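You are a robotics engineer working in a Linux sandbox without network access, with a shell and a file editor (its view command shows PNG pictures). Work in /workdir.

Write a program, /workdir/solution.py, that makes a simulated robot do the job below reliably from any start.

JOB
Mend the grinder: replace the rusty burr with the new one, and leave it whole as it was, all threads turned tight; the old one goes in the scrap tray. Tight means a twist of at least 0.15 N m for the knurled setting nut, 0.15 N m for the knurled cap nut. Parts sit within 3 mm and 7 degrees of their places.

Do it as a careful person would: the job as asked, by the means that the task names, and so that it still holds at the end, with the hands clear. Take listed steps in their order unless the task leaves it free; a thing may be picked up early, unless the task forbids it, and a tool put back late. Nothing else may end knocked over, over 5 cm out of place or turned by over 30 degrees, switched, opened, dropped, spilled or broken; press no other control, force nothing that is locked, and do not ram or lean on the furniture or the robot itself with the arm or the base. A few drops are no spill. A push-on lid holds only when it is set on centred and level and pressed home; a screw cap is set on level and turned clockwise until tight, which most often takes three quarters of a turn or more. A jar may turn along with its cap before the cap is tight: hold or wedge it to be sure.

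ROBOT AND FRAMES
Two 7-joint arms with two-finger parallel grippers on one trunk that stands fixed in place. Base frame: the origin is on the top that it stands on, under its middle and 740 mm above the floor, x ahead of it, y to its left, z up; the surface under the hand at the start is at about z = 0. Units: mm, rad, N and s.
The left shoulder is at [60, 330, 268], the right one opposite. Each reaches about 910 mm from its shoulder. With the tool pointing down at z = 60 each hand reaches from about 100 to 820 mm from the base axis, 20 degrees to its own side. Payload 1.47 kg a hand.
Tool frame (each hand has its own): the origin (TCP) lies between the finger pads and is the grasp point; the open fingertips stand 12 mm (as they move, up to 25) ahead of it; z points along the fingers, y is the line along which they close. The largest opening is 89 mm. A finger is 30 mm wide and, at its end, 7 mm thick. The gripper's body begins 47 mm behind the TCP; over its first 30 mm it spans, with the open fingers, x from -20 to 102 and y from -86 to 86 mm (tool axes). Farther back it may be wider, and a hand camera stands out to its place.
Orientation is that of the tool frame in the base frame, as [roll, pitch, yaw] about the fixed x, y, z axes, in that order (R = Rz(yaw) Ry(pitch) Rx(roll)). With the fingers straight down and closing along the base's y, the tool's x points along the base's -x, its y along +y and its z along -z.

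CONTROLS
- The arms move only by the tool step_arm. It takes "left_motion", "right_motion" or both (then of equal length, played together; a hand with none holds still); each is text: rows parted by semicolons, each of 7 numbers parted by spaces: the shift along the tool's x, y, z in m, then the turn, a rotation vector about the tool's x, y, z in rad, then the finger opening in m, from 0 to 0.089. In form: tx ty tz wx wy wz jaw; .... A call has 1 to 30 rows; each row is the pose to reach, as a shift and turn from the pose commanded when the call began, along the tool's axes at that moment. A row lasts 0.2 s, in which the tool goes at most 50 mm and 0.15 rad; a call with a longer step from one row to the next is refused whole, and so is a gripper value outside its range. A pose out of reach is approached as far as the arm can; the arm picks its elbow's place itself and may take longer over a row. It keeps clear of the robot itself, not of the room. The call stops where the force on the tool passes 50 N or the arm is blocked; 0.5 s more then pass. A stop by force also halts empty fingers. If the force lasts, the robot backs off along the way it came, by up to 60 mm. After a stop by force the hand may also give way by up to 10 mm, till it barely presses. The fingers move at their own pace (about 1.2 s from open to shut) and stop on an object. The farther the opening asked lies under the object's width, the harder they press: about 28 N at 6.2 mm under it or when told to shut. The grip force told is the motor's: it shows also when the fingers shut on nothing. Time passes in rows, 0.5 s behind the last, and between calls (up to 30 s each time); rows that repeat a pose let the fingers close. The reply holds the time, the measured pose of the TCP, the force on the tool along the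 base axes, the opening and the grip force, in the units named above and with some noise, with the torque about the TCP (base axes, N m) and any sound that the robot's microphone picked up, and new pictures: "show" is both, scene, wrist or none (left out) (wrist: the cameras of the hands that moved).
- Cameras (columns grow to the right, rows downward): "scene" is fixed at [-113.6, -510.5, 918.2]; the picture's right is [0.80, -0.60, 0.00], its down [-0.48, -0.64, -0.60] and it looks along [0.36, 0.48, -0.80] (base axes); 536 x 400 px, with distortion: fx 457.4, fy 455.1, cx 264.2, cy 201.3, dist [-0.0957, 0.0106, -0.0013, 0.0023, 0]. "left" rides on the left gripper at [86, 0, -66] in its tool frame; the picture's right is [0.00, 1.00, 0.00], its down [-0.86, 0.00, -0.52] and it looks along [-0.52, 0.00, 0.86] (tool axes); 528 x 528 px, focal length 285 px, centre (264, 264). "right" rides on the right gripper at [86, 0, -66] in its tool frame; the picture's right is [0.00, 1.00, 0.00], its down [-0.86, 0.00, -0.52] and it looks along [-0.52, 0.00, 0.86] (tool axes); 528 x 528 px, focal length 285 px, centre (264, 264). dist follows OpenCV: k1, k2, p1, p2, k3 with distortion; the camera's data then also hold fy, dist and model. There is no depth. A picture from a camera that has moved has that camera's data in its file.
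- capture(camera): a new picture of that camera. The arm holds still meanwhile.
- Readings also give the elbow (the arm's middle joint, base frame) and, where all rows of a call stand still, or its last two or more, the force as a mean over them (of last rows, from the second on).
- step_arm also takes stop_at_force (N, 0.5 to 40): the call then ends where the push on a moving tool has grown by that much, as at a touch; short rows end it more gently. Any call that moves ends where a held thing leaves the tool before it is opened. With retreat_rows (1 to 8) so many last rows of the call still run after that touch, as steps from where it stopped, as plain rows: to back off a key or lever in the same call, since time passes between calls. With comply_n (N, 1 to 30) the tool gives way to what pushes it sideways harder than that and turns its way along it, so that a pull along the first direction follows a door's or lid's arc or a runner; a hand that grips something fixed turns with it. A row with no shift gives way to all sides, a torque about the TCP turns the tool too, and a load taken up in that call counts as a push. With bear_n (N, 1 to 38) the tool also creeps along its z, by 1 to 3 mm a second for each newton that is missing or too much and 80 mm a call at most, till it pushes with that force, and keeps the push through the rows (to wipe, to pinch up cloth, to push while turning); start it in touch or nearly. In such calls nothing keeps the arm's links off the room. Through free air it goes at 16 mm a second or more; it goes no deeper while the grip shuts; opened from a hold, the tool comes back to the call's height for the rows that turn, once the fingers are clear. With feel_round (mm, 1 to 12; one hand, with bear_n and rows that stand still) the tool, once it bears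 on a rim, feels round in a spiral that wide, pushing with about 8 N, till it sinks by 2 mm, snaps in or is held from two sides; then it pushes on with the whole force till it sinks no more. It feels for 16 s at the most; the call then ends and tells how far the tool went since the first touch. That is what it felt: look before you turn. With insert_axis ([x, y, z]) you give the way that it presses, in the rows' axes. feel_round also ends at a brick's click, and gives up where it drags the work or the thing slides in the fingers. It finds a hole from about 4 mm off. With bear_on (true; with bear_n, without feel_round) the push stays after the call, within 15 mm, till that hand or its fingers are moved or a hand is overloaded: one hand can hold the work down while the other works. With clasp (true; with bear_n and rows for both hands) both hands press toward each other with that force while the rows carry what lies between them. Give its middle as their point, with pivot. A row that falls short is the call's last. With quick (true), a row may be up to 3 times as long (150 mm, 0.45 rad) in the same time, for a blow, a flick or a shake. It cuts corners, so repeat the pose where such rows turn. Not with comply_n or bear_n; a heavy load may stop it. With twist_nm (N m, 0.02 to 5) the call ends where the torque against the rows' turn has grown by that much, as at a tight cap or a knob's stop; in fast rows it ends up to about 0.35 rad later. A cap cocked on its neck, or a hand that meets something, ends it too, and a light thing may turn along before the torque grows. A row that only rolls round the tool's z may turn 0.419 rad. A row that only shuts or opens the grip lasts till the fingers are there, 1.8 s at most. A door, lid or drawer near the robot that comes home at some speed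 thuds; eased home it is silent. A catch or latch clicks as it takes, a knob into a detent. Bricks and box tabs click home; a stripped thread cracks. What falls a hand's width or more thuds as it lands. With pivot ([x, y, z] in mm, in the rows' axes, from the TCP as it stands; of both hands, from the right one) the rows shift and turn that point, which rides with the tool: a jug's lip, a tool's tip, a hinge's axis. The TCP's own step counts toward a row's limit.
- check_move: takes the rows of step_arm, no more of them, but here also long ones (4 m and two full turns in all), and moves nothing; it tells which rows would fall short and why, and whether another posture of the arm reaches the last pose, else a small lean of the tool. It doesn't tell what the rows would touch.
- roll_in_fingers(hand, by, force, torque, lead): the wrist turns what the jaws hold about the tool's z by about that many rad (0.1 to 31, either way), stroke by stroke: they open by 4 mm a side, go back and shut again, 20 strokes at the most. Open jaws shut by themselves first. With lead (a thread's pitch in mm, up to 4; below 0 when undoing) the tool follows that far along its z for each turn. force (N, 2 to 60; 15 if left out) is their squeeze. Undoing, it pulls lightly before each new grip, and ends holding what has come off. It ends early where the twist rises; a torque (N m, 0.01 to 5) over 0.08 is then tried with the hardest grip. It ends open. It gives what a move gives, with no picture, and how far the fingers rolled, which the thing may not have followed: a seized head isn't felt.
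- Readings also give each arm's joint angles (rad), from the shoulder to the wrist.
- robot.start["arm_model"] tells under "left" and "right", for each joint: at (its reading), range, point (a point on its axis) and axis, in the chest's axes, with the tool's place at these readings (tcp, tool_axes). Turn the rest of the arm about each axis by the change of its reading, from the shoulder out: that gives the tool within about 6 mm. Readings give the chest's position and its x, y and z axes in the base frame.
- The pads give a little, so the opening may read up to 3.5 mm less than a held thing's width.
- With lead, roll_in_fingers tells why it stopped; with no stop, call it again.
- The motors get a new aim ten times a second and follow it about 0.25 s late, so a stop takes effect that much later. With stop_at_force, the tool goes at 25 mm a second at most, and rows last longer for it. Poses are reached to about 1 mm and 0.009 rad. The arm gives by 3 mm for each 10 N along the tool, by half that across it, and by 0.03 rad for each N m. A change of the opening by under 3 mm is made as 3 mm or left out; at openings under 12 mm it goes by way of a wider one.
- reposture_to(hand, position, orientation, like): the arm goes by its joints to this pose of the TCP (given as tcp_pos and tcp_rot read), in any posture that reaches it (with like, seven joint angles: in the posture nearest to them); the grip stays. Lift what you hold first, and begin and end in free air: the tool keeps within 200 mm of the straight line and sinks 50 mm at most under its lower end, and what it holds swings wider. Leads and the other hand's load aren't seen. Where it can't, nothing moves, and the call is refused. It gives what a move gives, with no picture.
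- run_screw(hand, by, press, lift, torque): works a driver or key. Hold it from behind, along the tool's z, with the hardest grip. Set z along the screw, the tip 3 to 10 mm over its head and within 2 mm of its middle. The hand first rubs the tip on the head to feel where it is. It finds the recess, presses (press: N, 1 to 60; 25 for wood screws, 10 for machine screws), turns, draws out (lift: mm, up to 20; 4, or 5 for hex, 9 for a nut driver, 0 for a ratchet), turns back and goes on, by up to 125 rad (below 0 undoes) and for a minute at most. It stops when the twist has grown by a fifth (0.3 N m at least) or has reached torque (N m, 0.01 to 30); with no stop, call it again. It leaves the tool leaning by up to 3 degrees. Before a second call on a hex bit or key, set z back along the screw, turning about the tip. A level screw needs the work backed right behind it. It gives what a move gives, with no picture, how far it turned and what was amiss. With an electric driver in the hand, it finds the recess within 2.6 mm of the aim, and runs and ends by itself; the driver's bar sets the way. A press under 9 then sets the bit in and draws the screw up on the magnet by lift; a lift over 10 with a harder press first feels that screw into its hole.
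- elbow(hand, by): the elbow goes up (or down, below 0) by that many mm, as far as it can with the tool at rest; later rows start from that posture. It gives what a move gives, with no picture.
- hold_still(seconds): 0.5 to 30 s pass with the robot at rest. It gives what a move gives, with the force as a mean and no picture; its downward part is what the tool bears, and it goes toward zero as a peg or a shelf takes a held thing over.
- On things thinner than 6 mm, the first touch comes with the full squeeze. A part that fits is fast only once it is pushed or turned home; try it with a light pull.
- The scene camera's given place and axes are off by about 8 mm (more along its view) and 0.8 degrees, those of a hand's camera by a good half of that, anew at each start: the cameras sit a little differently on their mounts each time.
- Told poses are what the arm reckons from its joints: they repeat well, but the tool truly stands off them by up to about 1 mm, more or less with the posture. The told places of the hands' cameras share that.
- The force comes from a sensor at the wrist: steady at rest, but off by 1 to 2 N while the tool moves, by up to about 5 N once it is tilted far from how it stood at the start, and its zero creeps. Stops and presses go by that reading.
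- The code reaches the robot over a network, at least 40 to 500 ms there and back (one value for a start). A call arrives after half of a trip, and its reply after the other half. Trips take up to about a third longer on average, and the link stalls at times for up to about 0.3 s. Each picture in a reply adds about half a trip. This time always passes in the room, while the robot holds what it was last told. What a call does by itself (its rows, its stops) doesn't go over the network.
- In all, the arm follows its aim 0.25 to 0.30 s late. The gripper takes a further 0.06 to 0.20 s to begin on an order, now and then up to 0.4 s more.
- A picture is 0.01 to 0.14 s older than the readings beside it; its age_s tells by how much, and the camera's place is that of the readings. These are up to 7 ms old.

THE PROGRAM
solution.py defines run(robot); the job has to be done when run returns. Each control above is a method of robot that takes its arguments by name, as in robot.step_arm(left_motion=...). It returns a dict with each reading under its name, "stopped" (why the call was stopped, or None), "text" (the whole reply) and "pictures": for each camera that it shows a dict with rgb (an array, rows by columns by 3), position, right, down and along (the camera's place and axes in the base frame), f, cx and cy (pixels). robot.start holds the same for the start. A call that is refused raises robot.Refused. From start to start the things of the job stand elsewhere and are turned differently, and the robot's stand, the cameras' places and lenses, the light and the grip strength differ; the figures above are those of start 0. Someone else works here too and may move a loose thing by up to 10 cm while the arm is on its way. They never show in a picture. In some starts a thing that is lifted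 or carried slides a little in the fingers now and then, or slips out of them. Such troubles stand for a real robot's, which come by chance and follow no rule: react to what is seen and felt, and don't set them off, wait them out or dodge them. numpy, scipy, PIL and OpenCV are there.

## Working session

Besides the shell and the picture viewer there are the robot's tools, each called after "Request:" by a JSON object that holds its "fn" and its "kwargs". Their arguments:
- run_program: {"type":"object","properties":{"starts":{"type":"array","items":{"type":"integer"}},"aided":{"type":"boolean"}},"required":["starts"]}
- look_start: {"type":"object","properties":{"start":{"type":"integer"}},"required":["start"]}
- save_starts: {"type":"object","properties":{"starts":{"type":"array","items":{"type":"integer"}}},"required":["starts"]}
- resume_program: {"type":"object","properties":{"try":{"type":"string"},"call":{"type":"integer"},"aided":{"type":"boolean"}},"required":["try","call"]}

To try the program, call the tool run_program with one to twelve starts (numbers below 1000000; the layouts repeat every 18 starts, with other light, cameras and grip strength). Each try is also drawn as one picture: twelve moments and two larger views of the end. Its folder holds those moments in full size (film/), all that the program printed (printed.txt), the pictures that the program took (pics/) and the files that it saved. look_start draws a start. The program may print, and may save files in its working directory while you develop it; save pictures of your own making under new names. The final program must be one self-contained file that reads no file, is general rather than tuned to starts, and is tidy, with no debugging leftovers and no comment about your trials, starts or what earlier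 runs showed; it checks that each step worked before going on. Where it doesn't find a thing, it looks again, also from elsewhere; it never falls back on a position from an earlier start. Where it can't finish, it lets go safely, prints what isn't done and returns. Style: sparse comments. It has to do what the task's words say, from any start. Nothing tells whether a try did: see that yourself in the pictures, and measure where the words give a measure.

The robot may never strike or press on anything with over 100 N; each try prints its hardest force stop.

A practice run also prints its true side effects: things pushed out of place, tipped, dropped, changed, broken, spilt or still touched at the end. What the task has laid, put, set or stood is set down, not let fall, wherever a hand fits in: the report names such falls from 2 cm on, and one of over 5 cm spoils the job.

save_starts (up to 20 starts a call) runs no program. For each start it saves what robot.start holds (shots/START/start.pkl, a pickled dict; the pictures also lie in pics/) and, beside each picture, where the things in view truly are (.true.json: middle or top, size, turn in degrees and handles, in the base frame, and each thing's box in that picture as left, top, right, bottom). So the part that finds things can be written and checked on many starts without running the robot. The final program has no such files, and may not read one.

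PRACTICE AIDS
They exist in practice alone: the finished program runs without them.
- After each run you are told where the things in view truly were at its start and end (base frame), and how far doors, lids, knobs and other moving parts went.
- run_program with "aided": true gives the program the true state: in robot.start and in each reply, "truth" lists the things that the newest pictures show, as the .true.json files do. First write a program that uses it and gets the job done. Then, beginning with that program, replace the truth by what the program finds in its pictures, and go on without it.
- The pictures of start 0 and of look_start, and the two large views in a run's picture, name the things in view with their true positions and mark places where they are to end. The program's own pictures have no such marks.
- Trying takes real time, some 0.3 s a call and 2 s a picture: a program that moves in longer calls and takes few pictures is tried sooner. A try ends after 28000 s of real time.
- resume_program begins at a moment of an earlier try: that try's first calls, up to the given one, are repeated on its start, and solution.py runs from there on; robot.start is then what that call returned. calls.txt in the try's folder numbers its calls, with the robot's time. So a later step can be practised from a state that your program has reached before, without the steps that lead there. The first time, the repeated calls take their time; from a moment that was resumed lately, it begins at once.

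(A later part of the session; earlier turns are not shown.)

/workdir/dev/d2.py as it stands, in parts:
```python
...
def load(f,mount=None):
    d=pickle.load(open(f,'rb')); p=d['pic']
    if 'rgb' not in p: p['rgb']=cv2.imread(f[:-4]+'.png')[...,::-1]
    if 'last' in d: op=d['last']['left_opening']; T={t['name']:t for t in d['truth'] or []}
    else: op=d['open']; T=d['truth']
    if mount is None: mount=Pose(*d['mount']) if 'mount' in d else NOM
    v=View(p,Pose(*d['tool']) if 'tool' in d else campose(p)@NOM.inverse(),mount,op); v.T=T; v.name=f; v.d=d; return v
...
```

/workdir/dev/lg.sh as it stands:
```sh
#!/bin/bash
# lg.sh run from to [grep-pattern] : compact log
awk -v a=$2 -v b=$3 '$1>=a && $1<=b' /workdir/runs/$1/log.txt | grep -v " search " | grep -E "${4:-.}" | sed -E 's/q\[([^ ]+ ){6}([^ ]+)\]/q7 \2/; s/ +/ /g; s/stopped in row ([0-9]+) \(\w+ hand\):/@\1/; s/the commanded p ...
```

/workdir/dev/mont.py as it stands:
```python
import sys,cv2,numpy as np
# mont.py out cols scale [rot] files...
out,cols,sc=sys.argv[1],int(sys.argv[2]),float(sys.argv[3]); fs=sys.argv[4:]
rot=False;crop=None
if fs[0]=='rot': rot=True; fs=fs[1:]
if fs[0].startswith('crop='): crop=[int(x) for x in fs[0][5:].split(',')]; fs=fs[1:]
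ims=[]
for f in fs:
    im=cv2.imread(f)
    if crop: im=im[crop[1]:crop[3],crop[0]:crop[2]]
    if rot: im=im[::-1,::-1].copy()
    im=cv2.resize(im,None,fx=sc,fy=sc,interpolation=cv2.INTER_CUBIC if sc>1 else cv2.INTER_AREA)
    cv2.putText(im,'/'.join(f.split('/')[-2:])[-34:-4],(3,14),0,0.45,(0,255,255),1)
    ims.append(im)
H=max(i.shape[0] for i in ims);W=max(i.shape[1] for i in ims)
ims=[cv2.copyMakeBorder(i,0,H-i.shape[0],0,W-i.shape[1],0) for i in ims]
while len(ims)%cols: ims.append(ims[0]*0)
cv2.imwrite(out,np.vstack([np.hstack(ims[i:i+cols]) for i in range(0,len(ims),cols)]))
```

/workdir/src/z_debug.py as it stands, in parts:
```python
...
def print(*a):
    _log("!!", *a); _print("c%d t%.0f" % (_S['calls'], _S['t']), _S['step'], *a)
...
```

```bash
cd /workdir && dev/lg.sh 011_start17 249 355 . 200
```

```text
 249 461.8 mv r 2 [-6.4 -0. -13.6] 0.00 -> [207.9,-435,66.4] q7 1.72 F [-0.2 0.3 -0.8] Tz 0.01 o 20.8 
 249 461.8 == slip_on new burr
 251 466.6 mv r 20 [-191.7 72.9 -113.8] -1.63 -> [245.8,-295.8,250] q7 1.09 F [0.3 -0.2 -0.6] Tz 0.0 o 20.8 
 252 469.4 mv r 11 [-24.7 -81.9 11.7] -0.98 -> [265.3,-211.5,250.6] q7 0.45 F [1.2 -0.2 -0.6] Tz -0.11 o 20.8 
 253 469.4 look 036_r [265.3 -211.5 250.6]
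 253 469.4 check_hold new burr hold [9.6 0.2 44.2] 0.79 world [256.4 -216.8 206.6] y165.0 t0.3 TRUE[[257,-217] y75.0 t0 z[206,240]]
 253 469.4 check_grinder moved 0.2 [256.2 -217.1 0. ] y73.1 t0.0 box 0.73 TRUE[[256,-217] y-17.0 t0 z[0,181]]
 254 471.3 mv r 4 [8.5 0. 19.7] 0.00 -> [264.7,-212.5,228.7] q7 0.43 F [1. -0.1 -0.7] Tz -0.08 o 20.8 
 255 475.9 mv r 20 [25.1 0. 53.3] 0.00 -> [265,-212.5,170] q7 0.41 F [0.8 -0.4 -0.2] Tz -0.09 o 20.8 
 256 479.9 mv r 17 [21.3 -0. 45.3] 0.00 -> [265,-211.9,124.4] q7 0.37 F [1. -0.4 0.7] Tz -0.08 o 20.8 @17 touch
 257 481.6 mv r 3 [0. 0. 0.] 0.00 -> [265,-211.9,124.4] q7 0.37 F [0.8 -0.2 0.5] Tz -0.08 o 39.2 
 258 483.4 mv r 6 [-45.5 -0. -96.8] 0.00 -> [264.7,-212.3,231.9] q7 0.43 F [0.9 -0.4 0.2] Tz -0.1 o 39.2 
 259 483.4 look 037_r [264.7 -212.3 231.9]
 259 483.4 check_grinder moved 0.1 [256.1 -217. 0. ] y73.0 t0.0 box 0.73 TRUE[[256,-217] y-17.0 t0 z[0,181]]
 259 483.4 on_grinder new burr 0.67 z80.5 TRUE[[256,-217] y75.0 t0 z[80,114]]
 259 483.4 == put_on spacer sleeve
 259 483.4 == pick_up spacer sleeve
 261 487.2 mv r 13 [62.2 -259.7 145.7] 0.05 -> [130.6,10.4,73.7] q7 0.95 F [0.5 0.1 0.5] Tz 0.0 o 39.2 
 262 487.2 look 038_r [130.6 10.4 73.7]
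 262 487.2 spot spacer sleeve True [129.7 10.1 0. ] y0.0 t0.0 TRUE[[130,9] y34.0 t0 z[0,16]]
 263 488.9 mv r 4 [-0.6 -0.1 0. ] 0.00 -> [129.5,9.7,73.8] q7 0.95 F [0.6 -0.1 0.5] Tz 0.01 o 39.2 
 264 491.5 mv r 10 [0.1 -0.1 45.3] 0.00 -> [129.5,10.4,28.4] q7 0.87 F [0.4 0. 0.6] Tz 0.0 o 39.2 
 265 493.3 mv r 3 [0. 0. 0.] 0.00 -> [129.5,10.4,28.4] q7 0.87 F [0.4 0.1 0.5] Tz -0.01 o 18.8 
 266 494.3 mv r 2 [-0. -0. -15.] 0.00 -> [130.5,9.8,42.7] q7 0.90 F [0.6 0. -0.1] Tz 0.01 o 18.8 
 266 494.3 == slip_on spacer sleeve
 268 497.8 mv r 14 [9.8 259.7 -191.5] -0.05 -> [255.4,-217.4,234.8] q7 0.60 F [0.8 -0.5 -0.1] Tz 0.0 o 18.8 
 269 497.8 look 039_r [255.4 -217.4 234.8]
 269 497.8 check_hold spacer sleeve hold [0.8 0.1 27.4] 0.88 world [256. -217.1 207.4] y2.7 t0.3 TRUE[[256,-217] y37.0 t0 z[207,223]]
 269 497.8 check_grinder moved 0.3 [256. -216.8 0. ] y73.1 t0.0 box 0.78 TRUE[[256,-217] y-17.0 t0 z[0,181]]
 270 499.8 mv r 4 [-0.4 -0.3 22.1] -0.00 -> [254.3,-217.6,212.8] q7 0.59 F [0.4 0.2 -0.2] Tz -0.01 o 18.8 
 271 504.4 mv r 20 [-0.1 -0. 60. ] 0.00 -> [254.8,-217.3,152.5] q7 0.60 F [0.7 0.1 0.6] Tz 0.01 o 18.8 
 272 506.2 mv r 5 [0. 0. 15.] 0.00 -> [254.9,-217,142.2] q7 0.60 F [0.3 -0.2 0.7] Tz 0.0 o 18.8 @5 touch
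 273 507.8 mv r 3 [0. 0. 0.] 0.00 -> [254.9,-217,142.2] q7 0.60 F [0.5 -0.1 0.3] Tz 0.0 o 36.8 
 274 509.4 mv r 5 [0.2 0.1 -91.8] 0.00 -> [254.9,-217.9,234.1] q7 0.59 F [0.6 0. 0.2] Tz 0.0 o 36.8 
 275 509.4 look 040_r [254.9 -217.9 234.1]
 275 509.4 check_grinder moved 0.3 [255.9 -217. 0. ] y73.1 t0.0 box 0.82 TRUE[[256,-217] y-17.0 t0 z[0,181]]
 275 509.4 on_grinder spacer sleeve 0.66 z115.0 TRUE[[256,-217] y38.0 t0 z[114,130]]
 275 509.4 == put_on hopper
 275 509.4 == pick_up hopper
 277 513.4 mv r 13 [219.1 -228.8 112. ] 0.10 -> [331.4,90.3,122.4] q7 0.36 F [0.3 0. 0.4] Tz 0.0 o 43.6 
 278 513.4 look 041_r [331.4 90.3 122.4]
 278 513.4 spot hopper True [331.2 90.3 0. ] y23.8 t0.0 TRUE[[331,90] y-156.0 t0 z[0,67]]
 279 515.3 mv r 4 [0.5 0.3 0. ] 0.01 -> [331.3,90.1,122.3] q7 0.36 F [0.6 -0.1 0.3] Tz 0.0 o 43.6 
 280 517.7 mv r 9 [-0. -0.1 45. ] -0.00 -> [331.5,89.9,77.2] q7 0.30 F [0.6 -0.1 0.3] Tz -0.01 o 43.6 
 281 519.7 mv r 3 [0. 0. 0.] 0.00 -> [332,89.8,77.2] q7 0.30 F [0.5 0. 0.2] Tz 0.0 o 24.0 
 282 520.7 mv r 2 [-0. -0. -15.] 0.00 -> [331.1,90,92.1] q7 0.32 F [0.9 -0.1 -1.2] Tz 0.0 o 24.0 
 282 520.7 == slip_on hopper
 284 524.4 mv r 15 [-192.6 251.1 -191. ] 0.71 -> [256.1,-217.4,283.4] q7 1.36 F [0.2 -0.8 -1.1] Tz 0.0 o 24.0 
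 285 524.4 look 042_r [256.1 -217.4 283.4]
 285 524.4 check_hold hopper hold [0.2 0.1 76.1] 0.75 world [255.9 -217.2 207.3] y-16.9 t0.2 TRUE[[256,-217] y163.0 t0 z[207,274]]
 285 524.4 check_grinder moved 0.5 [255.4 -216.7 0. ] y73.0 t0.0 box 0.56 TRUE[[256,-217] y-17.0 t0 z[0,181]]
 286 527.3 mv r 5 [-1. -0.2 72.2] 0.00 -> [255.4,-216.4,211] q7 1.38 F [0.9 0.1 -1.4] Tz 0.0 o 24.0 
 287 532.0 mv r 20 [-0. 0. 59.] 0.00 -> [256,-216.4,156.5] q7 1.37 F [0.4 -0.7 0.6] Tz 0.01 o 24.0 @20 touch
 288 534.1 mv r 3 [0. 0. 0.] 0.00 -> [255,-216.3,156.8] q7 1.38 F [0.8 -0.2 0.4] Tz 0.01 o 42.4 
 289 535.5 mv r 4 [0.1 -0.1 -77.4] 0.00 -> [255.2,-216,234.5] q7 1.37 F [0.5 0.1 0.1] Tz 0.0 o 42.4 
 290 535.5 look 043_r [255.2 -216. 234.5]
 290 535.5 check_grinder moved 0.2 [255.4 -216.9 0. ] y73.1 t0.0 box 0.86 TRUE[[256,-217] y-17.0 t0 z[0,181]]
 290 535.5 on_grinder hopper 0.69 z81.0 TRUE[[255,-216] y163.0 t0 z[80,147]]
 290 535.5 yaw_on_grinder hopper 162.8 TRUE[[255,-216] y163.0 t0 z[80,147]]
 290 535.5 == put_on setting nut
 290 535.5 == pick_up setting nut
 292 540.5 mv r 16 [-160.7 -92.9 162.1] -1.00 -> [129.6,-79.8,72.4] q7 0.96 F [0.6 0.2 0.4] Tz 0.0 o 51.2 
 293 540.5 look 044_r [129.6 -79.8 72.4]
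 293 540.5 spot setting nut True [130.4 -80.2 0. ] y0.0 t0.0 TRUE[[130,-80] y41.0 t0 z[0,11]]
 294 542.2 mv r 4 [0.4 0.8 -0. ] -0.00 -> [130.5,-80.6,72.3] q7 0.96 F [0.5 0.1 0.3] Tz 0.0 o 51.6 
 295 544.8 mv r 10 [0.1 -0.1 45.2] -0.00 -> [130.7,-80.2,27.1] q7 0.92 F [0.5 0.1 0.3] Tz 0.0 o 51.2 
 296 546.6 mv r 3 [0. 0. 0.] 0.00 -> [130.8,-79.9,27.3] q7 0.93 F [0.4 0.1 0.5] Tz 0.0 o 32.0 
 297 547.6 mv r 2 [-0. -0. -15.] 0.00 -> [130.7,-80.3,41.8] q7 0.94 F [0.4 -0.2 -0.4] Tz -0.01 o 32.0 
 297 547.6 == slip_on setting nut
 299 550.8 mv r 12 [8.3 185.1 -191.4] 0.17 -> [255.8,-216.9,232.9] q7 0.70 F [0.4 0.1 -0.3] Tz 0.0 o 32.0 
 300 550.8 look 045_r [255.8 -216.9 232.9]
 300 550.8 check_hold setting nut hold [-0.5 -0. 26.6] 0.74 world [255.4 -217.2 206.3] y-9.7 t0.3 TRUE[[256,-217] y31.0 t0 z[206,217]]
 300 550.8 check_grinder moved 0.5 [254.9 -216.8 0. ] y73.1 t0.0 box 0.82 TRUE[[256,-217] y-17.0 t0 z[0,181]]
 301 554.1 mv r 9 [0. 0. 0.] -3.50 -> [256.2,-216.8,232.5] q7 -2.29 F [0.4 0. -0.4] Tz 0.0 o 32.0 
 302 555.5 mv r 4 [1.2 0.7 21.5] 0.00 -> [254.2,-217,211.5] q7 -2.35 F [0.4 0.5 -0.4] Tz 0.0 o 32.0 
 303 558.4 mv r 11 [0. -0. 33.] 0.00 -> [255.6,-216.8,182.9] q7 -2.44 F [0.5 0.2 1. ] Tz 0.0 o 32.0 @11 touch
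 303 558.4 == screw_on setting nut
 304 562.4 mv r 13 [-0.2 -0.4 1.2] 5.24 -> [255.9,-217,182.1] q7 1.94 F [0.4 -0.2 0.1] Tz 0.0 o 32.0 
 305 566.8 mv r 18 [-0.4 0.1 0. ] -4.74 -> [255,-216.7,181.8] q7 -2.00 F [0.4 -0.3 0.3] Tz 0.0 o 41.2 
 306 568.5 mv r 3 [0. 0. 0.] 0.00 -> [255.2,-217,181.8] q7 -2.00 F [0.8 -1.1 0.5] Tz -0.02 o 32.0 
 307 571.9 mv r 12 [0. 0. 1.1] 4.80 -> [255.7,-217.1,181.1] q7 2.00 F [2.1 -3.3 3.1] Tz 0.01 o 32.0 
 308 576.3 mv r 18 [-0. 0.1 0. ] -4.80 -> [254.4,-216.7,180.3] q7 -2.01 F [0.4 -0.3 0.3] Tz 0.0 o 41.2 
 309 578.1 mv r 3 [0. 0. 0.] 0.00 -> [254.7,-217.2,180.3] q7 -2.01 F [1. -1.9 0.6] Tz -0.02 o 31.6 
 310 581.9 mv r 12 [0. 0. 1.1] 4.81 -> [256,-217.5,179.8] q7 2.01 F [3. -3. 1.2] Tz 0.03 o 31.6 
 311 586.3 mv r 18 [-0. -0.1 0. ] -4.81 -> [255.2,-216.6,179.4] q7 -2.01 F [0.5 -0.3 0.4] Tz 0.0 o 40.8 
 312 587.9 mv r 3 [0. 0. 0.] 0.00 -> [255.3,-217,179.4] q7 -2.01 F [1.1 -1.5 0.6] Tz 0.01 o 31.2 
 313 591.0 mv r 12 [0. 0. 1.1] 4.81 -> [255.9,-216.8,179] q7 2.02 F [1.9 -3.7 3.9] Tz 0.02 o 31.2 
 314 595.6 mv r 18 [-0. 0.1 -0. ] -4.82 -> [254.8,-217.2,178.6] q7 -2.02 F [0.7 -0.1 0.3] Tz 0.0 o 41.2 
 315 597.2 mv r 3 [0. 0. 0.] 0.00 -> [254.9,-217.2,178.6] q7 -2.02 F [0.6 0.2 0.5] Tz -0.01 o 31.2 
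 316 600.6 mv r 12 [0. 0. 1.1] 4.82 -> [255.8,-217.6,178] q7 2.02 F [2. -3.3 4.2] Tz 0.03 o 31.2 
 317 605.0 mv r 18 [-0.1 -0.1 0. ] -4.82 -> [255.2,-216.5,177.4] q7 -2.02 F [0.6 -0.3 0.6] Tz 0.0 o 41.2 
 318 606.8 mv r 3 [0. 0. 0.] 0.00 -> [255.4,-216.9,177.4] q7 -2.02 F [1.1 -1.4 0.7] Tz -0.01 o 31.6 
 319 609.8 mv r 12 [0. 0. 1.1] 4.82 -> [255.9,-217,176.6] q7 2.03 F [2.4 -3.8 1.8] Tz 0.01 o 31.6 
 320 614.2 mv r 18 [-0. 0.2 -0. ] -4.83 -> [254.7,-216.5,176.7] q7 -2.02 F [0.5 -0.2 0.4] Tz 0.0 o 40.8 
 321 616.0 mv r 3 [0. 0. 0.] 0.00 -> [254.8,-216.9,176.7] q7 -2.02 F [1. -1.6 0.6] Tz -0.02 o 32.0 
 322 622.9 mv r 25 [0. 0. 1.1] 4.82 -> [255.9,-217.3,176.1] q7 2.02 F [3.6 -2.7 3.3] Tz -0.02 o 32.0 
 323 627.3 mv r 18 [0.1 -0. -0. ] -4.82 -> [254.6,-217,175] q7 -2.02 F [0.7 0. 0.5] Tz 0.01 o 41.2 
 324 629.1 mv r 3 [0. 0. 0.] 0.00 -> [254.7,-217.3,175.1] q7 -2.02 F [1.2 -1.2 0.7] Tz 0.0 o 31.6 
 325 634.6 mv r 25 [0. 0. 1.1] 4.82 -> [255.8,-217.1,174.5] q7 1.10 F [-1.3 0.5 1.2] Tz -0.14 o 30.8 @21 the torque grew by the amount asked; 
 326 635.8 mv r 3 [0. 0. 0.] 0.07 -> [255.7,-217.1,174.5] q7 1.14 F [0.7 -0.4 0.4] Tz 0.27 o 31.2 
 327 637.0 mv r 3 [0. 0. 0.] 0.07 -> [255.9,-217.1,174.4] q7 1.20 F [0.9 -0.1 0.5] Tz 0.32 o 31.2 
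 328 637.9 mv r 1 [0. 0. 0.] -0.05 -> [256,-217.1,174.4] q7 1.17 F [0.9 0.4 0.3] Tz -0.18 o 31.2 
 329 639.6 mv r 3 [0. 0. 0.] 0.00 -> [256,-217.1,174.4] q7 1.16 F [0.7 0.4 0.3] Tz 0.0 o 50.4 
 330 640.9 mv r 3 [-0. -0.1 -59.5] 0.00 -> [255.5,-217,234.7] q7 1.16 F [0.7 0.4 0.3] Tz -0.01 o 50.4 
 331 640.9 look 046_r [255.5 -217. 234.7]
 331 640.9 check_grinder moved 0.6 [254.5 -216.4 0. ] y73.1 t0.0 box 0.78 TRUE[[255,-217] y-17.0 t0 z[0,181]]
 331 640.9 on_grinder setting nut 0.70 z146.5 TRUE[[255,-217] y-148.0 t0 z[147,158]]
 331 640.9 == put_on crank
 331 640.9 == pick_up crank
 333 645.8 mv r 16 [-51. -179.7 162. ] -1.19 -> [250.2,-30.2,72.6] q7 0.19 F [0.9 0.3 0.5] Tz 0.0 o 42.4 
 334 645.8 look 047_r [250.2 -30.2 72.6]
 334 645.8 spot crank False [249.2 -30.2 0. ] y54.2 t0.0 TRUE[[329,-29] y13.0 t0 z[0,35]]
 334 645.8 == look_for crank
 335 648.0 mv r 5 [-0.1 -0.1 -157.5] -0.06 -> [249.5,-30.5,230] q7 0.27 F [1.1 0.2 0.5] Tz 0.0 o 88.8 
 336 648.0 look 048_r [249.5 -30.5 230. ]
 336 648.0 spot crank True [293.2 -37.5 0. ] y12.9 t0.0 TRUE[[329,-29] y13.0 t0 z[0,35]]
 338 651.9 mv r 12 [17.2 41.1 157.6] 0.78 -> [293.7,-37.6,72.9] q7 0.70 F [0.9 0.3 0.5] Tz 0.0 o 42.4 
 339 651.9 look 049_r [293.7 -37.6 72.9]
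 339 651.9 spot crank True [293.4 -37. 0. ] y13.0 t0.0 TRUE[[329,-29] y13.0 t0 z[0,35]]
 340 653.8 mv r 4 [0.2 -0.5 0. ] -0.00 -> [294,-36.7,72.8] q7 0.70 F [0.8 0.1 0.5] Tz 0.01 o 42.4 
 341 656.4 mv r 10 [-0.1 0. 45.1] 0.00 -> [292.7,-37.1,26.8] q7 0.50 F [0.6 0.6 0.2] Tz 0.0 o 42.4 
 342 658.2 mv r 3 [0. 0. 0.] 0.00 -> [293.3,-37.3,27.4] q7 0.50 F [1. 0.1 0.9] Tz -0.01 o 22.0 
 343 659.4 mv r 2 [-0. -0. -15.] 0.00 -> [293.4,-37.6,42.4] q7 0.58 F [0.8 0.3 -0.2] Tz 0.0 o 22.0 
 343 659.4 == slip_on crank
 345 662.5 mv r 12 [-78.2 165.7 -191.2] 0.53 -> [254.3,-215.6,233.5] q7 1.27 F [0.6 0.3 0. ] Tz -0.01 o 22.0 
 346 662.5 look 050_r [254.3 -215.6 233.5]
 346 662.5 check_hold crank hold [0.2 0.1 25.8] 0.61 world [254.5 -215.7 207.7] y-16.8 t0.2 TRUE[[290,-226] y-17.0 t0 z[206,241]]
 346 662.5 check_grinder moved 0.3 [254.3 -216.1 0. ] y73.2 t0.0 box 0.29 TRUE[[255,-217] y-17.0 t0 z[0,181]]
 347 664.7 mv r 4 [-0.2 -0.2 22.6] 0.00 -> [254.2,-215.6,211.2] q7 1.26 F [0.9 0.1 -0. ] Tz 0.0 o 22.0 
 348 666.0 mv r 11 [0. 0. 31.] 0.00 -> [255.1,-215.9,207.2] q7 1.26 F [1.3 -0.8 0.5] Tz -0.01 o 22.0 @4 touch
 349 666.8 mv r 1 [-0. -0. -3.] 0.00 -> [253.9,-215.2,210.4] q7 1.26 F [0.8 -0.1 -0.1] Tz -0.01 o 22.0 
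 350 668.2 mv r 4 [0.7 0.9 0. ] 0.00 -> [254.5,-217.2,209.9] q7 1.26 F [0.9 -0.1 0.1] Tz 0.0 o 22.0 
 351 671.1 mv r 11 [0. -0. 30.4] 0.00 -> [255.4,-216.5,185.2] q7 1.26 F [1. -0.6 1.2] Tz 0.0 o 22.0 @11 touch
 352 672.7 mv r 3 [0. 0. 0.] 0.00 -> [255.4,-216.5,185.2] q7 1.26 F [1.1 -0.2 0.7] Tz 0.0 o 40.0 
 353 673.9 mv r 3 [0. -0. -48.8] 0.00 -> [254.1,-216.4,233.9] q7 1.26 F [0.9 -0.1 0.4] Tz 0.0 o 40.0 
 354 673.9 look 051_r [254.1 -216.4 233.9]
 354 673.9 check_grinder moved 0.2 [254.3 -216.2 0. ] y73.0 t0.0 box 0.70 TRUE[[255,-217] y-17.0 t0 z[0,181]]
 354 673.9 on_grinder crank 0.64 z158.0 TRUE[[292,-228] y-16.0 t8 z[149,196]]
 354 673.9 !! the crank was not seen on the grinder
 354 673.9 == back_off 
 355 676.5 mv r 3 [0. 0. 0.] 0.00 -> [254.2,-216.4,233.6] q7 1.26 F [0.9 -0.1 0.3] Tz 0.0 o 50.0 
```

```bash
cd /workdir && for d in runs/00[3-9]* runs/01*; do f=$d/log.txt; [ -f $f ] || f=$d/printed.txt; echo "$d: $(grep -h 'left the\|has left' $f | head -2 | cut -c1-160 | tr '\n' '|')"; done; grep -n "put_on new burr" runs/011_start5/log.txt | head -2; ls runs/011_start5 | grep -v "pkl\|png"
```

```text
runs/003_start0: 
runs/004_start0: 
runs/005_start0: 
runs/006_start0: 
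runs/007_start0: 
runs/008_start11: 
runs/008_start13: 
runs/008_start16: 
runs/008_start17: 
runs/008_start5: 
runs/008_start8: r [ 232. -440.  240.] tw 0.81 err [   0.2    0.7 -139.9] ang 0.005 q [ 0.36 -1.45 -1.07  3.01 -1.06  1.51  0.01] F [0.1 0.  0.1] o 0.0 stopped in row 1 (right h|
runs/009_start0: 
runs/009_start13: 
runs/009_start17: 
runs/009_start5: 
runs/010_start0: 
runs/010_start17: 
runs/011_start0: 
runs/011_start11: 
runs/011_start13: 
runs/011_start17: 
runs/011_start5:  210  476.8    mv l 20 [-262.2  214.   -80.3] -1.63 -> [257.5, -182.3, 233.0] q[0.85 0.41 0.64 1.60 -0.66 1.43 -1.04] F [0.7 0.  1. ] Tz 0.03 o 0.0 stopped in r| 210  476.8 !! the new burr has left the left hand|
runs/011_start8: 
260: 197  453.6 == put_on new burr
283: 212  480.1 == put_on new burr
calls.txt
film
log.txt
pics
printed.txt
solution.py
```

```bash
cd /workdir && dev/lg.sh 011_start5 197 222 . 330; cat runs/011_start5/printed.txt | head -20; sed -n 205,214p runs/011_start5/calls.txt | cut -c1-200
```

```text
 197 453.6 look 031_l [266.1 376.4 95. ]
 197 453.6 spot rusty burr True [256.9 374.9 4. ] y0.0 t0.0 TRUE[[256,374] y-26.0 t0 z[4,38]]
 197 453.6 == put_on new burr
 197 453.6 == look_for new burr
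 198 459.1 mv l 20 [-162.2 547.5 -73.5] 1.37 -> [260,-183.7,229.5] q7 0.11 F [-0.2 0.6 0.3] Tz 0.01 o 88.9 
 199 459.1 look 032_l [260. -183.7 229.5]
 199 459.1 spot new burr True [265.7 -178.5 6. ] y0.0 t0.0 TRUE[[265,-178] y-90.0 t0 z[6,40]]
 199 459.1 == pick_up new burr
 201 462.0 mv l 1 [-0. 0. -4.1] 0.00 -> [260.3,-183.2,233] q7 0.11 F [-0.4 0.3 0.1] Tz 0.01 o 40.7 
 202 463.7 mv l 4 [0. 0. 0.] 1.49 -> [259.7,-183.6,233.2] q7 -1.32 F [-0.3 0.5 0.2] Tz 0.0 o 40.7 
 203 466.6 mv l 10 [3.1 1.5 137.6] -0.00 -> [256.3,-183.1,95.4] q7 -0.85 F [0.7 -0.5 1.4] Tz 0.06 o 40.7 
 204 466.6 look 033_l [256.3 -183.1 95.4]
 204 466.6 spot new burr True [266.6 -177.9 6. ] y0.0 t0.0 TRUE[[265,-178] y-90.0 t0 z[6,40]]
 205 468.8 mv l 4 [-0.9 0.2 0.4] 0.00 -> [257,-182.6,95.3] q7 -0.85 F [0.4 -0.1 1.4] Tz 0.03 o 40.7 
 206 471.4 mv l 9 [19.1 -0. 40.6] 0.00 -> [257.2,-182.5,50.4] q7 -0.80 F [0.4 0.3 1.3] Tz 0.01 o 40.7 
 207 473.4 mv l 3 [0. 0. 0.] 0.00 -> [256.8,-183,50.7] q7 -0.80 F [0.5 0.4 1.9] Tz 0.03 o 19.6 
 208 474.7 mv l 2 [-6.4 0. -13.6] 0.00 -> [257.3,-182.3,66.4] q7 -0.82 F [0.6 -0.1 0.5] Tz 0.03 o 19.6 
 208 474.7 == slip_on new burr
 210 476.8 mv l 20 [-262.2 214. -80.3] -1.63 -> [257.5,-182.3,233] q7 -1.04 F [0.7 0. 1. ] Tz 0.03 o 0.0 @5 the held thing left the tool; 
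 210 476.8 !! the new burr has left the left hand
 210 476.8 == back_off 
 211 479.1 mv l 3 [0. 0. 0.] 0.00 -> [257.5,-182.7,233.3] q7 -1.04 F [0.5 0. 1.5] Tz 0.03 o 45.1 
 212 480.1 mv l 1 [0. 0. 0.] 0.00 -> [257.5,-182.7,233.3] q7 -1.04 F [0.5 0. 1.5] Tz 0.02 o 45.1 
 212 480.1 == put_on new burr
 212 480.1 == pick_up new burr
 214 482.3 mv l 5 [70.3 -3.1 125. ] -0.26 -> [249.5,-189.2,89.8] q7 -0.66 F [0.7 0.2 1.6] Tz 0.03 o 41.1 
 215 482.3 look 034_l [249.5 -189.2 89.8]
 215 482.3 spot new burr False [257.5 -182.3 0. ] y0.0 t0.0 TRUE[[253,-239] y44.0 t116 z[-12,45]]
 215 482.3 == look_for new burr
 216 486.9 mv l 16 [-69.4 0. -122.1] -1.18 -> [257.5,-182.2,229.7] q7 0.10 F [-0.1 0.4 0.2] Tz 0.0 o 88.9 
 217 486.9 look 035_l [257.5 -182.2 229.7]
 217 486.9 spot new burr False [257.5 -182.3 0. ] y0.0 t0.0 TRUE[[253,-239] y44.0 t116 z[-12,45]]
 218 489.2 mv l 1 [0. -0. -4.1] 0.00 -> [257.3,-182.4,234.2] q7 0.10 F [-0.4 0.3 0.2] Tz 0.01 o 88.9 
 219 490.9 mv l 4 [0. 0. 0.] -1.60 -> [257.3,-182.7,234.6] q7 1.67 F [-0.2 0.4 0. ] Tz 0.0 o 88.9 
 220 492.5 mv l 4 [0.1 -0.1 4.2] 0.00 -> [258.1,-182,230.1] q7 1.66 F [-0.3 0.2 0.2] Tz 0.01 o 88.9 
 221 492.5 look 036_l [258.1 -182. 230.1]
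 221 492.5 spot new burr False [257.5 -182.3 0. ] y0.0 t0.0 TRUE[[253,-239] y44.0 t116 z[-12,45]]
 222 494.6 mv l 1 [0. 0. -4.] 0.00 -> [257.3,-182.5,234.5] q7 1.66 F [-0.3 0.4 0.2] Tz 0.0 o 88.9 
c210 t477 put_on new burr the new burr has left the left hand
c244 t530 put_on new burr the new burr was not where it had been seen
c266 t568 put_on new burr the new burr was not where it had been seen
c288 t605 put_on new burr the new burr was not where it had been seen
c310 t642 put_on new burr the new burr was not where it had been seen
c332 t680 put_on new burr the new burr was not where it had been seen
c332 t680 put_on new burr Not done: put_on new burr, put_on spacer sleeve, put_on hopper, put_on setting nut, put_on crank, put_on cap nut
end t688 calls 335
205 468.8 s step_arm
206 471.4 s step_arm
207 473.4 s step_arm
208 474.7 s step_arm
209 475.1 s check_move
210 476.8 s step_arm
211 479.1 s step_arm
212 480.1 s step_arm
213 480.4 s check_move
214 482.3 s step_arm
```

```bash
cd /workdir && python3 dev/mont.py v/m.png 2 1 runs/011_start5/034_l.png runs/011_start5/035_l.png; grep -n -B6 -A3 "left the" runs/008_start8/log.txt 2>/dev/null | cut -c1-220 | head -30; ls runs/008_start8 | grep -v "pkl\|png"
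```

```text
calls.txt
film
pics
printed.txt
solution.py
```

View /workdir/v/m.png

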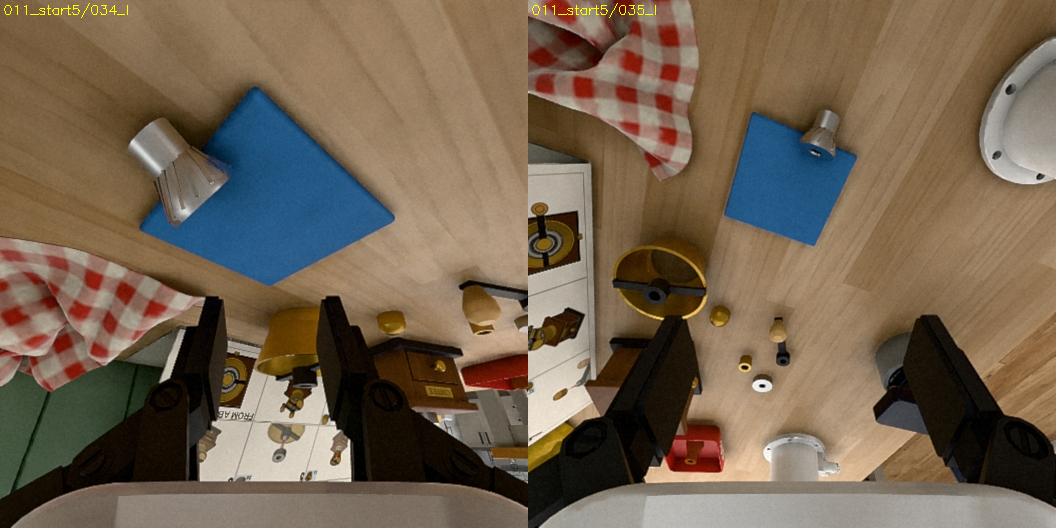

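```bash
cd /workdir && grep -n -B8 -A2 "left the" runs/008_start8/printed.txt | cut -c1-260 | head -30; grep -n "def \|grip\|burr" runs/008_start8/solution.py | tail -30
```

```text
29-r [ 214.1 -428.6   58.8] tw 0.01 err [ 1.   0.9 -0.2] ang 0.004 q [ 0.18 -1.32 -1.18  3.13 -1.17  1.32  0.73] F [ 0.  -0.1  0.3] o 44.8  58.1
30-r [ 221. -431.  100.] tw 0.80 err [ 0.2 -0.1  0.3] ang 0.008 q [ 0.3  -1.51 -1.04  3.05 -1.04  1.55 -0.01] F [ 0.  -0.1  0.3] o 44.8  60.0
31-   TRUE [232.0, -440.0, 23.0] 0
32-r [ 232. -440.   75.] tw 0.81 err [-0.1  1.  -0.4] ang 0.006 q [ 0.35 -1.4  -1.19  3.04 -1.18  1.45  0.02] F [ 0.2 -0.2  0.5] o 44.8  61.1
33-r [ 232. -440.   55.] tw 0.81 err [ 0.1  0.  -0.5] ang 0.005 q [ 0.35 -1.37 -1.31  3.05 -1.29  1.4   0.03] F [ 0.  -0.1  0.3] o 44.8  62.6
34-r [ 232.  -440.    54.9] tw 0.81 err [0.17 0.3  0.12] ang 0.004 q [ 0.35 -1.38 -1.31  3.05 -1.29  1.4   0.02] F [-0.1 -0.3  0.6] o 19.4  64.0
35-r [ 232. -440.   90.] tw 0.81 err [-0.1  0.8  0.4] ang 0.004 q [ 0.35 -1.44 -1.12  3.02 -1.11  1.49  0.01] F [-0.1  0.   0.4] o 19.4  64.8
36-   INHAND [-0.25  5.03 67.39] 0 -99.0 19.4
37:r [ 232. -440.  240.] tw 0.81 err [   0.2    0.7 -139.9] ang 0.005 q [ 0.36 -1.45 -1.07  3.01 -1.06  1.51  0.01] F [0.1 0.  0.1] o 0.0 stopped in row 1 (right hand): the held thing left the tool; the commanded pose is now the 65.6
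38-   INHAND [-0.7   4.79 77.1 ] 0 -99.0 0.0
4:def rpy(v): return Rot.from_euler('xyz', v).as_matrix()
5:def Rz(a): return Rot.from_rotvec([0,0,a]).as_matrix()
6:def Ry(a): return Rot.from_rotvec([0,a,0]).as_matrix()
7:def wrap(a): return (a+math.pi)%(2*math.pi)-math.pi
9:def down(yaw=0,pitch=0): return Rz(yaw)@Ry(pitch)@DOWN
10:def yawof(R): return math.atan2(-R[0,1],R[1,1])
14:    def __init__(s,robot,name):
17:    def read(s,r):
20:    def bearing(s,p): return math.atan2(p[1]-s.sh[1],p[0]-s.sh[0])
21:    def natural(s,p): return s.bearing(p)+math.pi
22:    def twist(s,p,R): return wrap(yawof(R)-s.natural(p))
23:    def go(s,p=None,yaw=None,pitch=0,jaw=None,step=48,hold=0,**kw):
41:    def send(s,rows,**kw):
44:    def shot(s,name):
50:def run(robot):
65:    B=C('new burr')
66:    R.go(B+[0,0,230],R.natural(B),jaw=45); R.shot('burr_far')
68:        B=C('new burr')
69:        R.go(B+[0,0,100],R.natural(B)+0.8*k,jaw=45); R.shot('burr_near')
70:        t=TRUE['new burr']; print('   TRUE',t['centre'],t['tilt'])
72:        B=C('new burr')
75:            R.go(p); R.shot('held'); t=TRUE['new burr']; print('   INHAND',R.rot.T@(t['centre']-R.pos),t['tilt'],t['yaw'],R.open)
```

```bash
cd /workdir && for d in runs/009* runs/01*; do echo "$d: $(awk '/check_hold/{printf "%s:%s ", $4, o} / mv /{for(i=1;i<=NF;i++) if($i=="o") o=$(i+1)}' $d/log.txt | cut -c1-260)"; done; dev/lg.sh 011_start5 170 196 "hold|mv l 3 " 150
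```

```text
runs/009_start0: cap:26.0 cap:26.0 crank:22.0 crank:22.0 crank:22.0 crank:22.0 setting:31.6 setting:31.6 hopper:24.0 hopper:24.0 spacer:18.8 spacer:18.8 rusty:20.8 rusty:20.8 
runs/009_start13: cap:25.3 cap:25.3 crank:22.1 crank:22.1 setting:30.8 setting:30.8 hopper:23.9 hopper:23.9 spacer:17.7 spacer:17.7 rusty:19.6 rusty:19.6 
runs/009_start17: cap:26.0 cap:26.0 crank:22.0 crank:22.0 setting:32.0 setting:32.0 hopper:24.0 hopper:24.0 spacer:18.8 spacer:18.8 
runs/009_start5: cap:25.3 cap:25.3 crank:22.0 crank:22.0 setting:31.2 setting:31.2 hopper:24.0 hopper:24.0 spacer:18.7 spacer:18.7 rusty:20.9 rusty:20.9 new:19.1 spacer:17.6 spacer:17.6 spacer:17.6 spacer:17.6 spacer:17.6 spacer:17.6 
runs/010_start0: 
runs/010_start17: 
runs/011_start0: cap:26.0 cap:26.0 crank:22.0 crank:22.0 setting:32.0 setting:32.0 hopper:24.0 hopper:24.0 spacer:18.8 spacer:18.8 rusty:20.8 rusty:20.8 new:20.8 spacer:18.4 hopper:24.0 hopper:24.0 hopper:24.0 hopper:24.0 hopper:24.0 hopper:24.0 
runs/011_start11: 
runs/011_start13: cap:25.3 cap:25.3 crank:22.1 crank:22.1 setting:32.0 setting:32.0 hopper:23.9 hopper:23.9 spacer:17.7 spacer:17.7 rusty:19.6 rusty:19.6 new:20.5 spacer:18.4 hopper:23.9 setting:32.0 setting:30.8 crank:22.1 crank:22.1 crank:22.1 crank:22.1 crank:22.1 crank:22.1
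runs/011_start17: cap:26.0 cap:26.0 crank:22.0 crank:22.0 setting:32.0 setting:32.0 hopper:24.0 hopper:24.0 spacer:18.8 spacer:18.8 rusty:20.8 new:20.8 spacer:18.8 hopper:24.0 setting:32.0 crank:22.0 
runs/011_start5: cap:25.3 cap:25.3 crank:22.0 crank:22.0 setting:31.9 setting:31.9 hopper:24.0 hopper:24.0 spacer:18.7 spacer:18.7 rusty:20.9 rusty:20.9 
runs/011_start8: 
 172 412.9 mv l 3 [0. 0. 0.] 0.00 -> [230.4,99.9,27.5] q7 -1.47 F [-0.2 0.3 0.1] Tz 0.02 o 36.7 
 183 431.3 mv l 3 [0. 0. 0.] 0.00 -> [362.2,155.5,125.4] q7 0.01 F [0.2 0.6 0.1] Tz 0.05 o 20.9 
 186 438.2 check_hold rusty burr hold [9.8 -0. 46.1] 0.78 world [353. 160.3 206.3] y17.8 t0.4 TRUE[[353,159] y-72.0 t0 z[207,241]]
 191 444.6 check_hold rusty burr hold [10.2 -0.2 46. ] 0.72 world [255.5 374.7 49.1] y59.1 t0.3 TRUE[[256,374] y-26.0 t1 z[49,84]]
 195 452.6 mv l 3 [0. 0. 0.] 0.00 -> [266.1,376.4,49.6] q7 0.04 F [-0.3 0.8 -0.8] Tz 0.05 o 39.2 
```

```bash
cd /workdir && awk '($1>=175 && $1<=203) || ($1>=236 && $1<=244)' runs/011_start17/log.txt | grep -v " search " | sed -E 's/ +/ /g; s/\[ /[/g; s/, /,/g' | cut -c1-165
```

```text
 175 368.9 look 026_l [129.5 10.3 72.2]
 175 368.9 spot spacer sleeve True [130.2 10.2 0. ] y0.0 t0.0 TRUE[[130.0,9.0] y34.0 t0 z[0.0,16.0]]
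 175 368.9 == take_off rusty burr
 175 368.9 == lift_off rusty burr
 176 368.9 check left hand would fall short: row 8,9 (row 8: the arm is stretched; short by 12.0 mm and 0.052 rad; another posture of the arm reac
 177 368.9 check left hand would fall short: row 8 (row 8: the arm is stretched; short by 9.0 mm and 0.035 rad; another posture of the arm reaches 
 178 368.9 check left hand would fall short: row 8 (row 8: the arm is stretched; short by 8.0 mm and 0.017 rad; another posture of the arm reaches 
 180 371.1 mv l 4 [0. -0.3 -161.9] 0.00 -> [129.6,11.0,233.9] q[0.81 -0.56 0.47 2.48 0.26 1.18 0.76] F [0.2 -0.3 -0.7] Tz 0.0 o 41.6 
 181 372.5 mv l 4 [0. 0. 0.] 1.47 -> [129.0,10.5,234.4] q[1.10 -0.51 0.22 2.49 0.12 1.15 -0.58] F [0. -0.1 -1.1] Tz 0.01 o 41.6 
 182 375.4 mv l 10 [198.6 -179.5 2. ] -0.00 -> [252.4,-226.8,232.1] q[1.27 0.93 0.18 0.63 -0.35 1.98 -0.50] F [0.4 0.1 -0. ] Tz 0.0 o 41.6 
 183 375.4 look 027_l [252.4 -226.8 232.1]
 183 375.4 check_grinder moved 0.8 [254.9 -217.7 -0. ] y72.9 t0.0 box 0.62 TRUE[[256.0,-217.0] y-17.0 t0 z[0.0,181.0]]
 183 375.4 on_grinder rusty burr 0.52 z80.5 TRUE[[256.0,-217.0] y-17.0 t0 z[80.0,114.0]]
 184 377.3 mv l 4 [0.9 -0.1 -0.4] -0.00 -> [251.9,-227.7,232.4] q[1.27 0.94 0.18 0.61 -0.35 1.98 -0.50] F [0.1 0.3 -0.4] Tz 0.0 o 33.6 
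 185 381.9 mv l 20 [41.5 -0. 88.1] -0.00 -> [253.0,-228.1,134.7] q[1.22 0.90 0.20 0.98 -0.34 1.69 -0.41] F [0.2 0.1 -0.8] Tz 0.01 o 33.6 
 186 382.9 mv l 2 [4.2 0.1 8.8] 0.00 -> [252.3,-228.1,125.1] q[1.22 0.90 0.21 1.00 -0.35 1.66 -0.41] F [-0.1 0.7 -0.6] Tz -0.01 o 33.6 
 187 384.7 mv l 3 [0. 0. 0.] 0.00 -> [252.2,-228.1,125.3] q[1.22 0.89 0.21 1.00 -0.35 1.66 -0.41] F [-0.2 0.6 -0.8] Tz -0.01 o 20.8 
 188 389.5 mv l 20 [-41.3 -0. -87.9] 0.00 -> [252.1,-228.6,222.8] q[1.27 0.95 0.18 0.62 -0.35 1.97 -0.48] F [-0.2 0.3 -1.3] Tz -0.02 o 20.8 
 189 391.3 mv l 6 [-12.4 -0. -26.2] 0.00 -> [251.7,-226.3,246.2] q[1.35 1.00 -0.05 0.46 -0.19 2.06 -0.57] F [0. 0.3 -1.3] Tz -0.01 o 20.8 
 189 391.3 !! the left arm fell short: out of reach
 189 391.3 == back_off 
 190 392.3 mv l 1 [-2.2 -0. -4.6] 0.00 -> [251.6,-225.4,249.8] q[1.35 1.04 -0.05 0.38 -0.20 2.10 -0.58] F [0.4 0.2 -1.1] Tz 0.02 o 20.8 
 190 392.3 == take_off rusty burr
 190 392.3 == scrap 
 192 395.8 mv l 12 [-255.7 216.3 118.8] 0.87 -> [115.0,102.1,250.7] q[1.66 -0.73 0.04 2.61 -0.35 1.48 -1.02] F [-0.6 1.2 -0.9] Tz -0.03 o 20.8 
 193 395.8 look 028_l [115. 102.1 250.7]
 193 395.8 == put_down 
 194 398.2 mv l 8 [-3.2 2. 174.7] 0.00 -> [185.8,130.5,93.6] q[1.51 -0.58 -0.20 3.00 -0.70 0.92 -0.95] F [-0.3 0.4 -0.6] Tz -0.03 o 20.8 
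 195 398.2 look 029_l [185.8 130.5 93.6]
 195 398.2 check_hold rusty burr hold [8.7 0.1 46.1] 0.75 world [196.5 134.5 48.1] y18.1 t0.9 TRUE[[197.0,134.0] y-71.0 t0 z[48.0,83.0]]
 196 399.3 mv l 1 [1.8 -0.1 2.2] -0.00 -> [185.3,129.4,91.3] q[1.51 -0.57 -0.20 2.99 -0.70 0.90 -0.94] F [-0.2 0.4 -1. ] Tz -0.02 o 20.8 
 197 401.3 mv l 7 [13.6 -0. 29. ] 0.00 -> [185.6,129.5,59.2] q[1.47 -0.42 -0.19 3.01 -0.80 0.75 -0.84] F [-0.3 -0.1 -0.6] Tz 0.0 o 20.8 
 198 403.4 mv l 8 [6.8 0. 14.5] 0.00 -> [185.6,129.4,48.9] q[1.45 -0.36 -0.19 3.01 -0.84 0.70 -0.81] F [-0.3 0.4 0. ] Tz -0.03 o 20.8 stopped in row 7 (left hand): t
 199 405.0 mv l 3 [0. 0. 0.] 0.00 -> [185.6,129.4,48.8] q[1.45 -0.36 -0.19 3.01 -0.84 0.70 -0.81] F [-0.1 0.4 0.1] Tz -0.02 o 39.2 
 200 405.8 mv l 1 [-19.1 -0. -40.8] 0.00 -> [184.8,129.4,94.3] q[1.50 -0.58 -0.17 3.00 -0.69 0.91 -0.95] F [-0.5 0.3 -0.1] Tz -0.04 o 39.2 
 201 405.8 look 030_l [184.8 129.4 94.3]
 201 405.8 spot rusty burr True [196.1 133.6 4. ] y0.0 t0.0 TRUE[[196.0,133.0] y-71.0 t0 z[4.0,38.0]]
 201 405.8 == put_on new burr
 201 405.8 == look_for new burr
 202 410.3 mv l 20 [95.7 -534.6 -193.9] -1.39 -> [207.1,-320.8,232.3] q[1.39 1.06 -0.15 0.39 0.10 1.78 -0.32] F [-0.1 0.4 -0.9] Tz 0.0 o 88.4 
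 202 410.3 !! the left arm fell short: out of reach
 202 410.3 == back_off 
 203 411.5 mv l 3 [0. 0. 0.] 0.00 -> [207.2,-320.7,232.6] q[1.39 1.06 -0.15 0.39 0.10 1.78 -0.32] F [-0.1 0.3 -0.7] Tz 0.0 o 88.4 
 236 438.7 mv r 4 [0. 0. 0.] 1.32 -> [255.8,-213.4,235.1] q[-0.45 -1.23 0.66 2.67 0.61 1.61 2.22] F [0.4 -0.2 0.2] Tz 0.0 o 41.2 
 237 441.7 mv r 12 [191.4 -126.6 139.3] -0.00 -> [204.5,-437.5,96.2] q[-0.82 -0.95 -0.45 3.16 0.08 1.01 1.27] F [-0.4 -0.1 0. ] Tz 0.02 o 41.2 
 238 441.7 look 034_r [204.5 -437.5 96.2]
 238 441.7 spot new burr True [216. -427.8 6. ] y0.0 t0.0 TRUE[[215.0,-428.0] y-90.0 t0 z[6.0,40.0]]
 239 443.4 mv r 4 [-3.7 -0.9 1.8] -0.00 -> [208.3,-435.0,96.0] q[-0.92 -0.92 -0.26 3.16 0.26 1.02 1.17] F [-0.3 0.1 0.2] Tz 0.02 o 41.2 
 240 444.6 mv r 10 [19.2 -0. 40.7] -0.00 -> [208.8,-435.0,87.9] q[-1.07 -0.86 -0.03 3.16 0.48 1.02 1.01] F [-0.2 -0.2 0. ] Tz 0.04 o 41.2 
 240 444.6 !! the right arm fell short: out of reach
 240 444.6 == back_off 
 241 446.0 mv r 3 [0. 0. 0.] 0.00 -> [208.7,-434.9,87.8] q[-1.06 -0.85 -0.03 3.16 0.48 1.02 1.01] F [-0.4 0.1 0. ] Tz 0.01 o 51.2 
 242 452.4 mv r 15 [-61.3 0.4 -129.7] 0.00 -> [207.7,-435.0,231.5] q[-1.12 -1.08 -0.05 2.83 0.37 1.54 1.20] F [-0.3 0.2 -0.3] Tz 0.01 o 51.2 
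 242 452.4 == put_on new burr
 242 452.4 == pick_up new burr
 244 454.1 mv r 5 [58.3 -0.5 122.1] -0.02 -> [208.1,-435.4,96.2] q[-1.06 -0.89 -0.04 3.14 0.44 1.06 1.01] F [-0.2 0.1 0.2] Tz 0.03 o 41.2 
```

```bash
cd /workdir && python3 -c "
import pickle,numpy as np
np.set_printoptions(suppress=True,precision=3,linewidth=200)
s=pickle.load(open('shots/0/start.pkl','rb'))
for h in ('left','right'):
    m=s['arm_model'][h]
    for k,v in m.items(): print(h,k,np.round(np.array(v),3).tolist())
"; ls shots
```

```text
left at [0.642, -0.061, 0.103, 1.618, 0.005, 1.584, -2.396]
left range [[-3.054, 3.054], [-2.025, 2.059], [-3.054, 3.054], [-0.052, 3.159], [-3.054, 3.054], [-1.658, 3.107], [-3.054, 3.054]]
left point [[60.0, 330.0, 0.0], [60.0, 330.0, 0.0], [45.8, 340.6, 292.5], [84.3, 305.1, 295.7], [335.1, 73.4, 377.7], [335.1, 73.4, 377.7], [391.1, 22.0, 280.7]]
left axis [[0.0, 0.0, -1.0], [0.599, 0.801, 0.0], [0.048, -0.036, -0.998], [0.678, 0.736, 0.006], [-0.735, 0.678, -0.013], [0.678, 0.735, 0.001], [-0.001, -0.001, 1.0]]
0
1
10
11
12
13
14
15
16
17
2
3
4
5
6
7
8
9Traceback (most recent call last):
    return bound(*args, **kwds)
numpy._core._exceptions._UFuncOutputCastingError: Cannot cast ufunc 'multiply' output from dtype('float64') to dtype('bool') with casting rule 'same_kind'

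During handling of the above exception, another exception occurred:

Traceback (most recent call last):
  File "<string>", line 7, in <module>
    for k,v in m.items(): print(h,k,np.round(np.array(v),3).tolist())
                                    ~~~~~~~~^^^^^^^^^^^^^^^
numpy._core._exceptions._UFuncOutputCastingError: Cannot cast ufunc 'multiply' output from dtype('float64') to dtype('bool') with casting rule 'same_kind'
```

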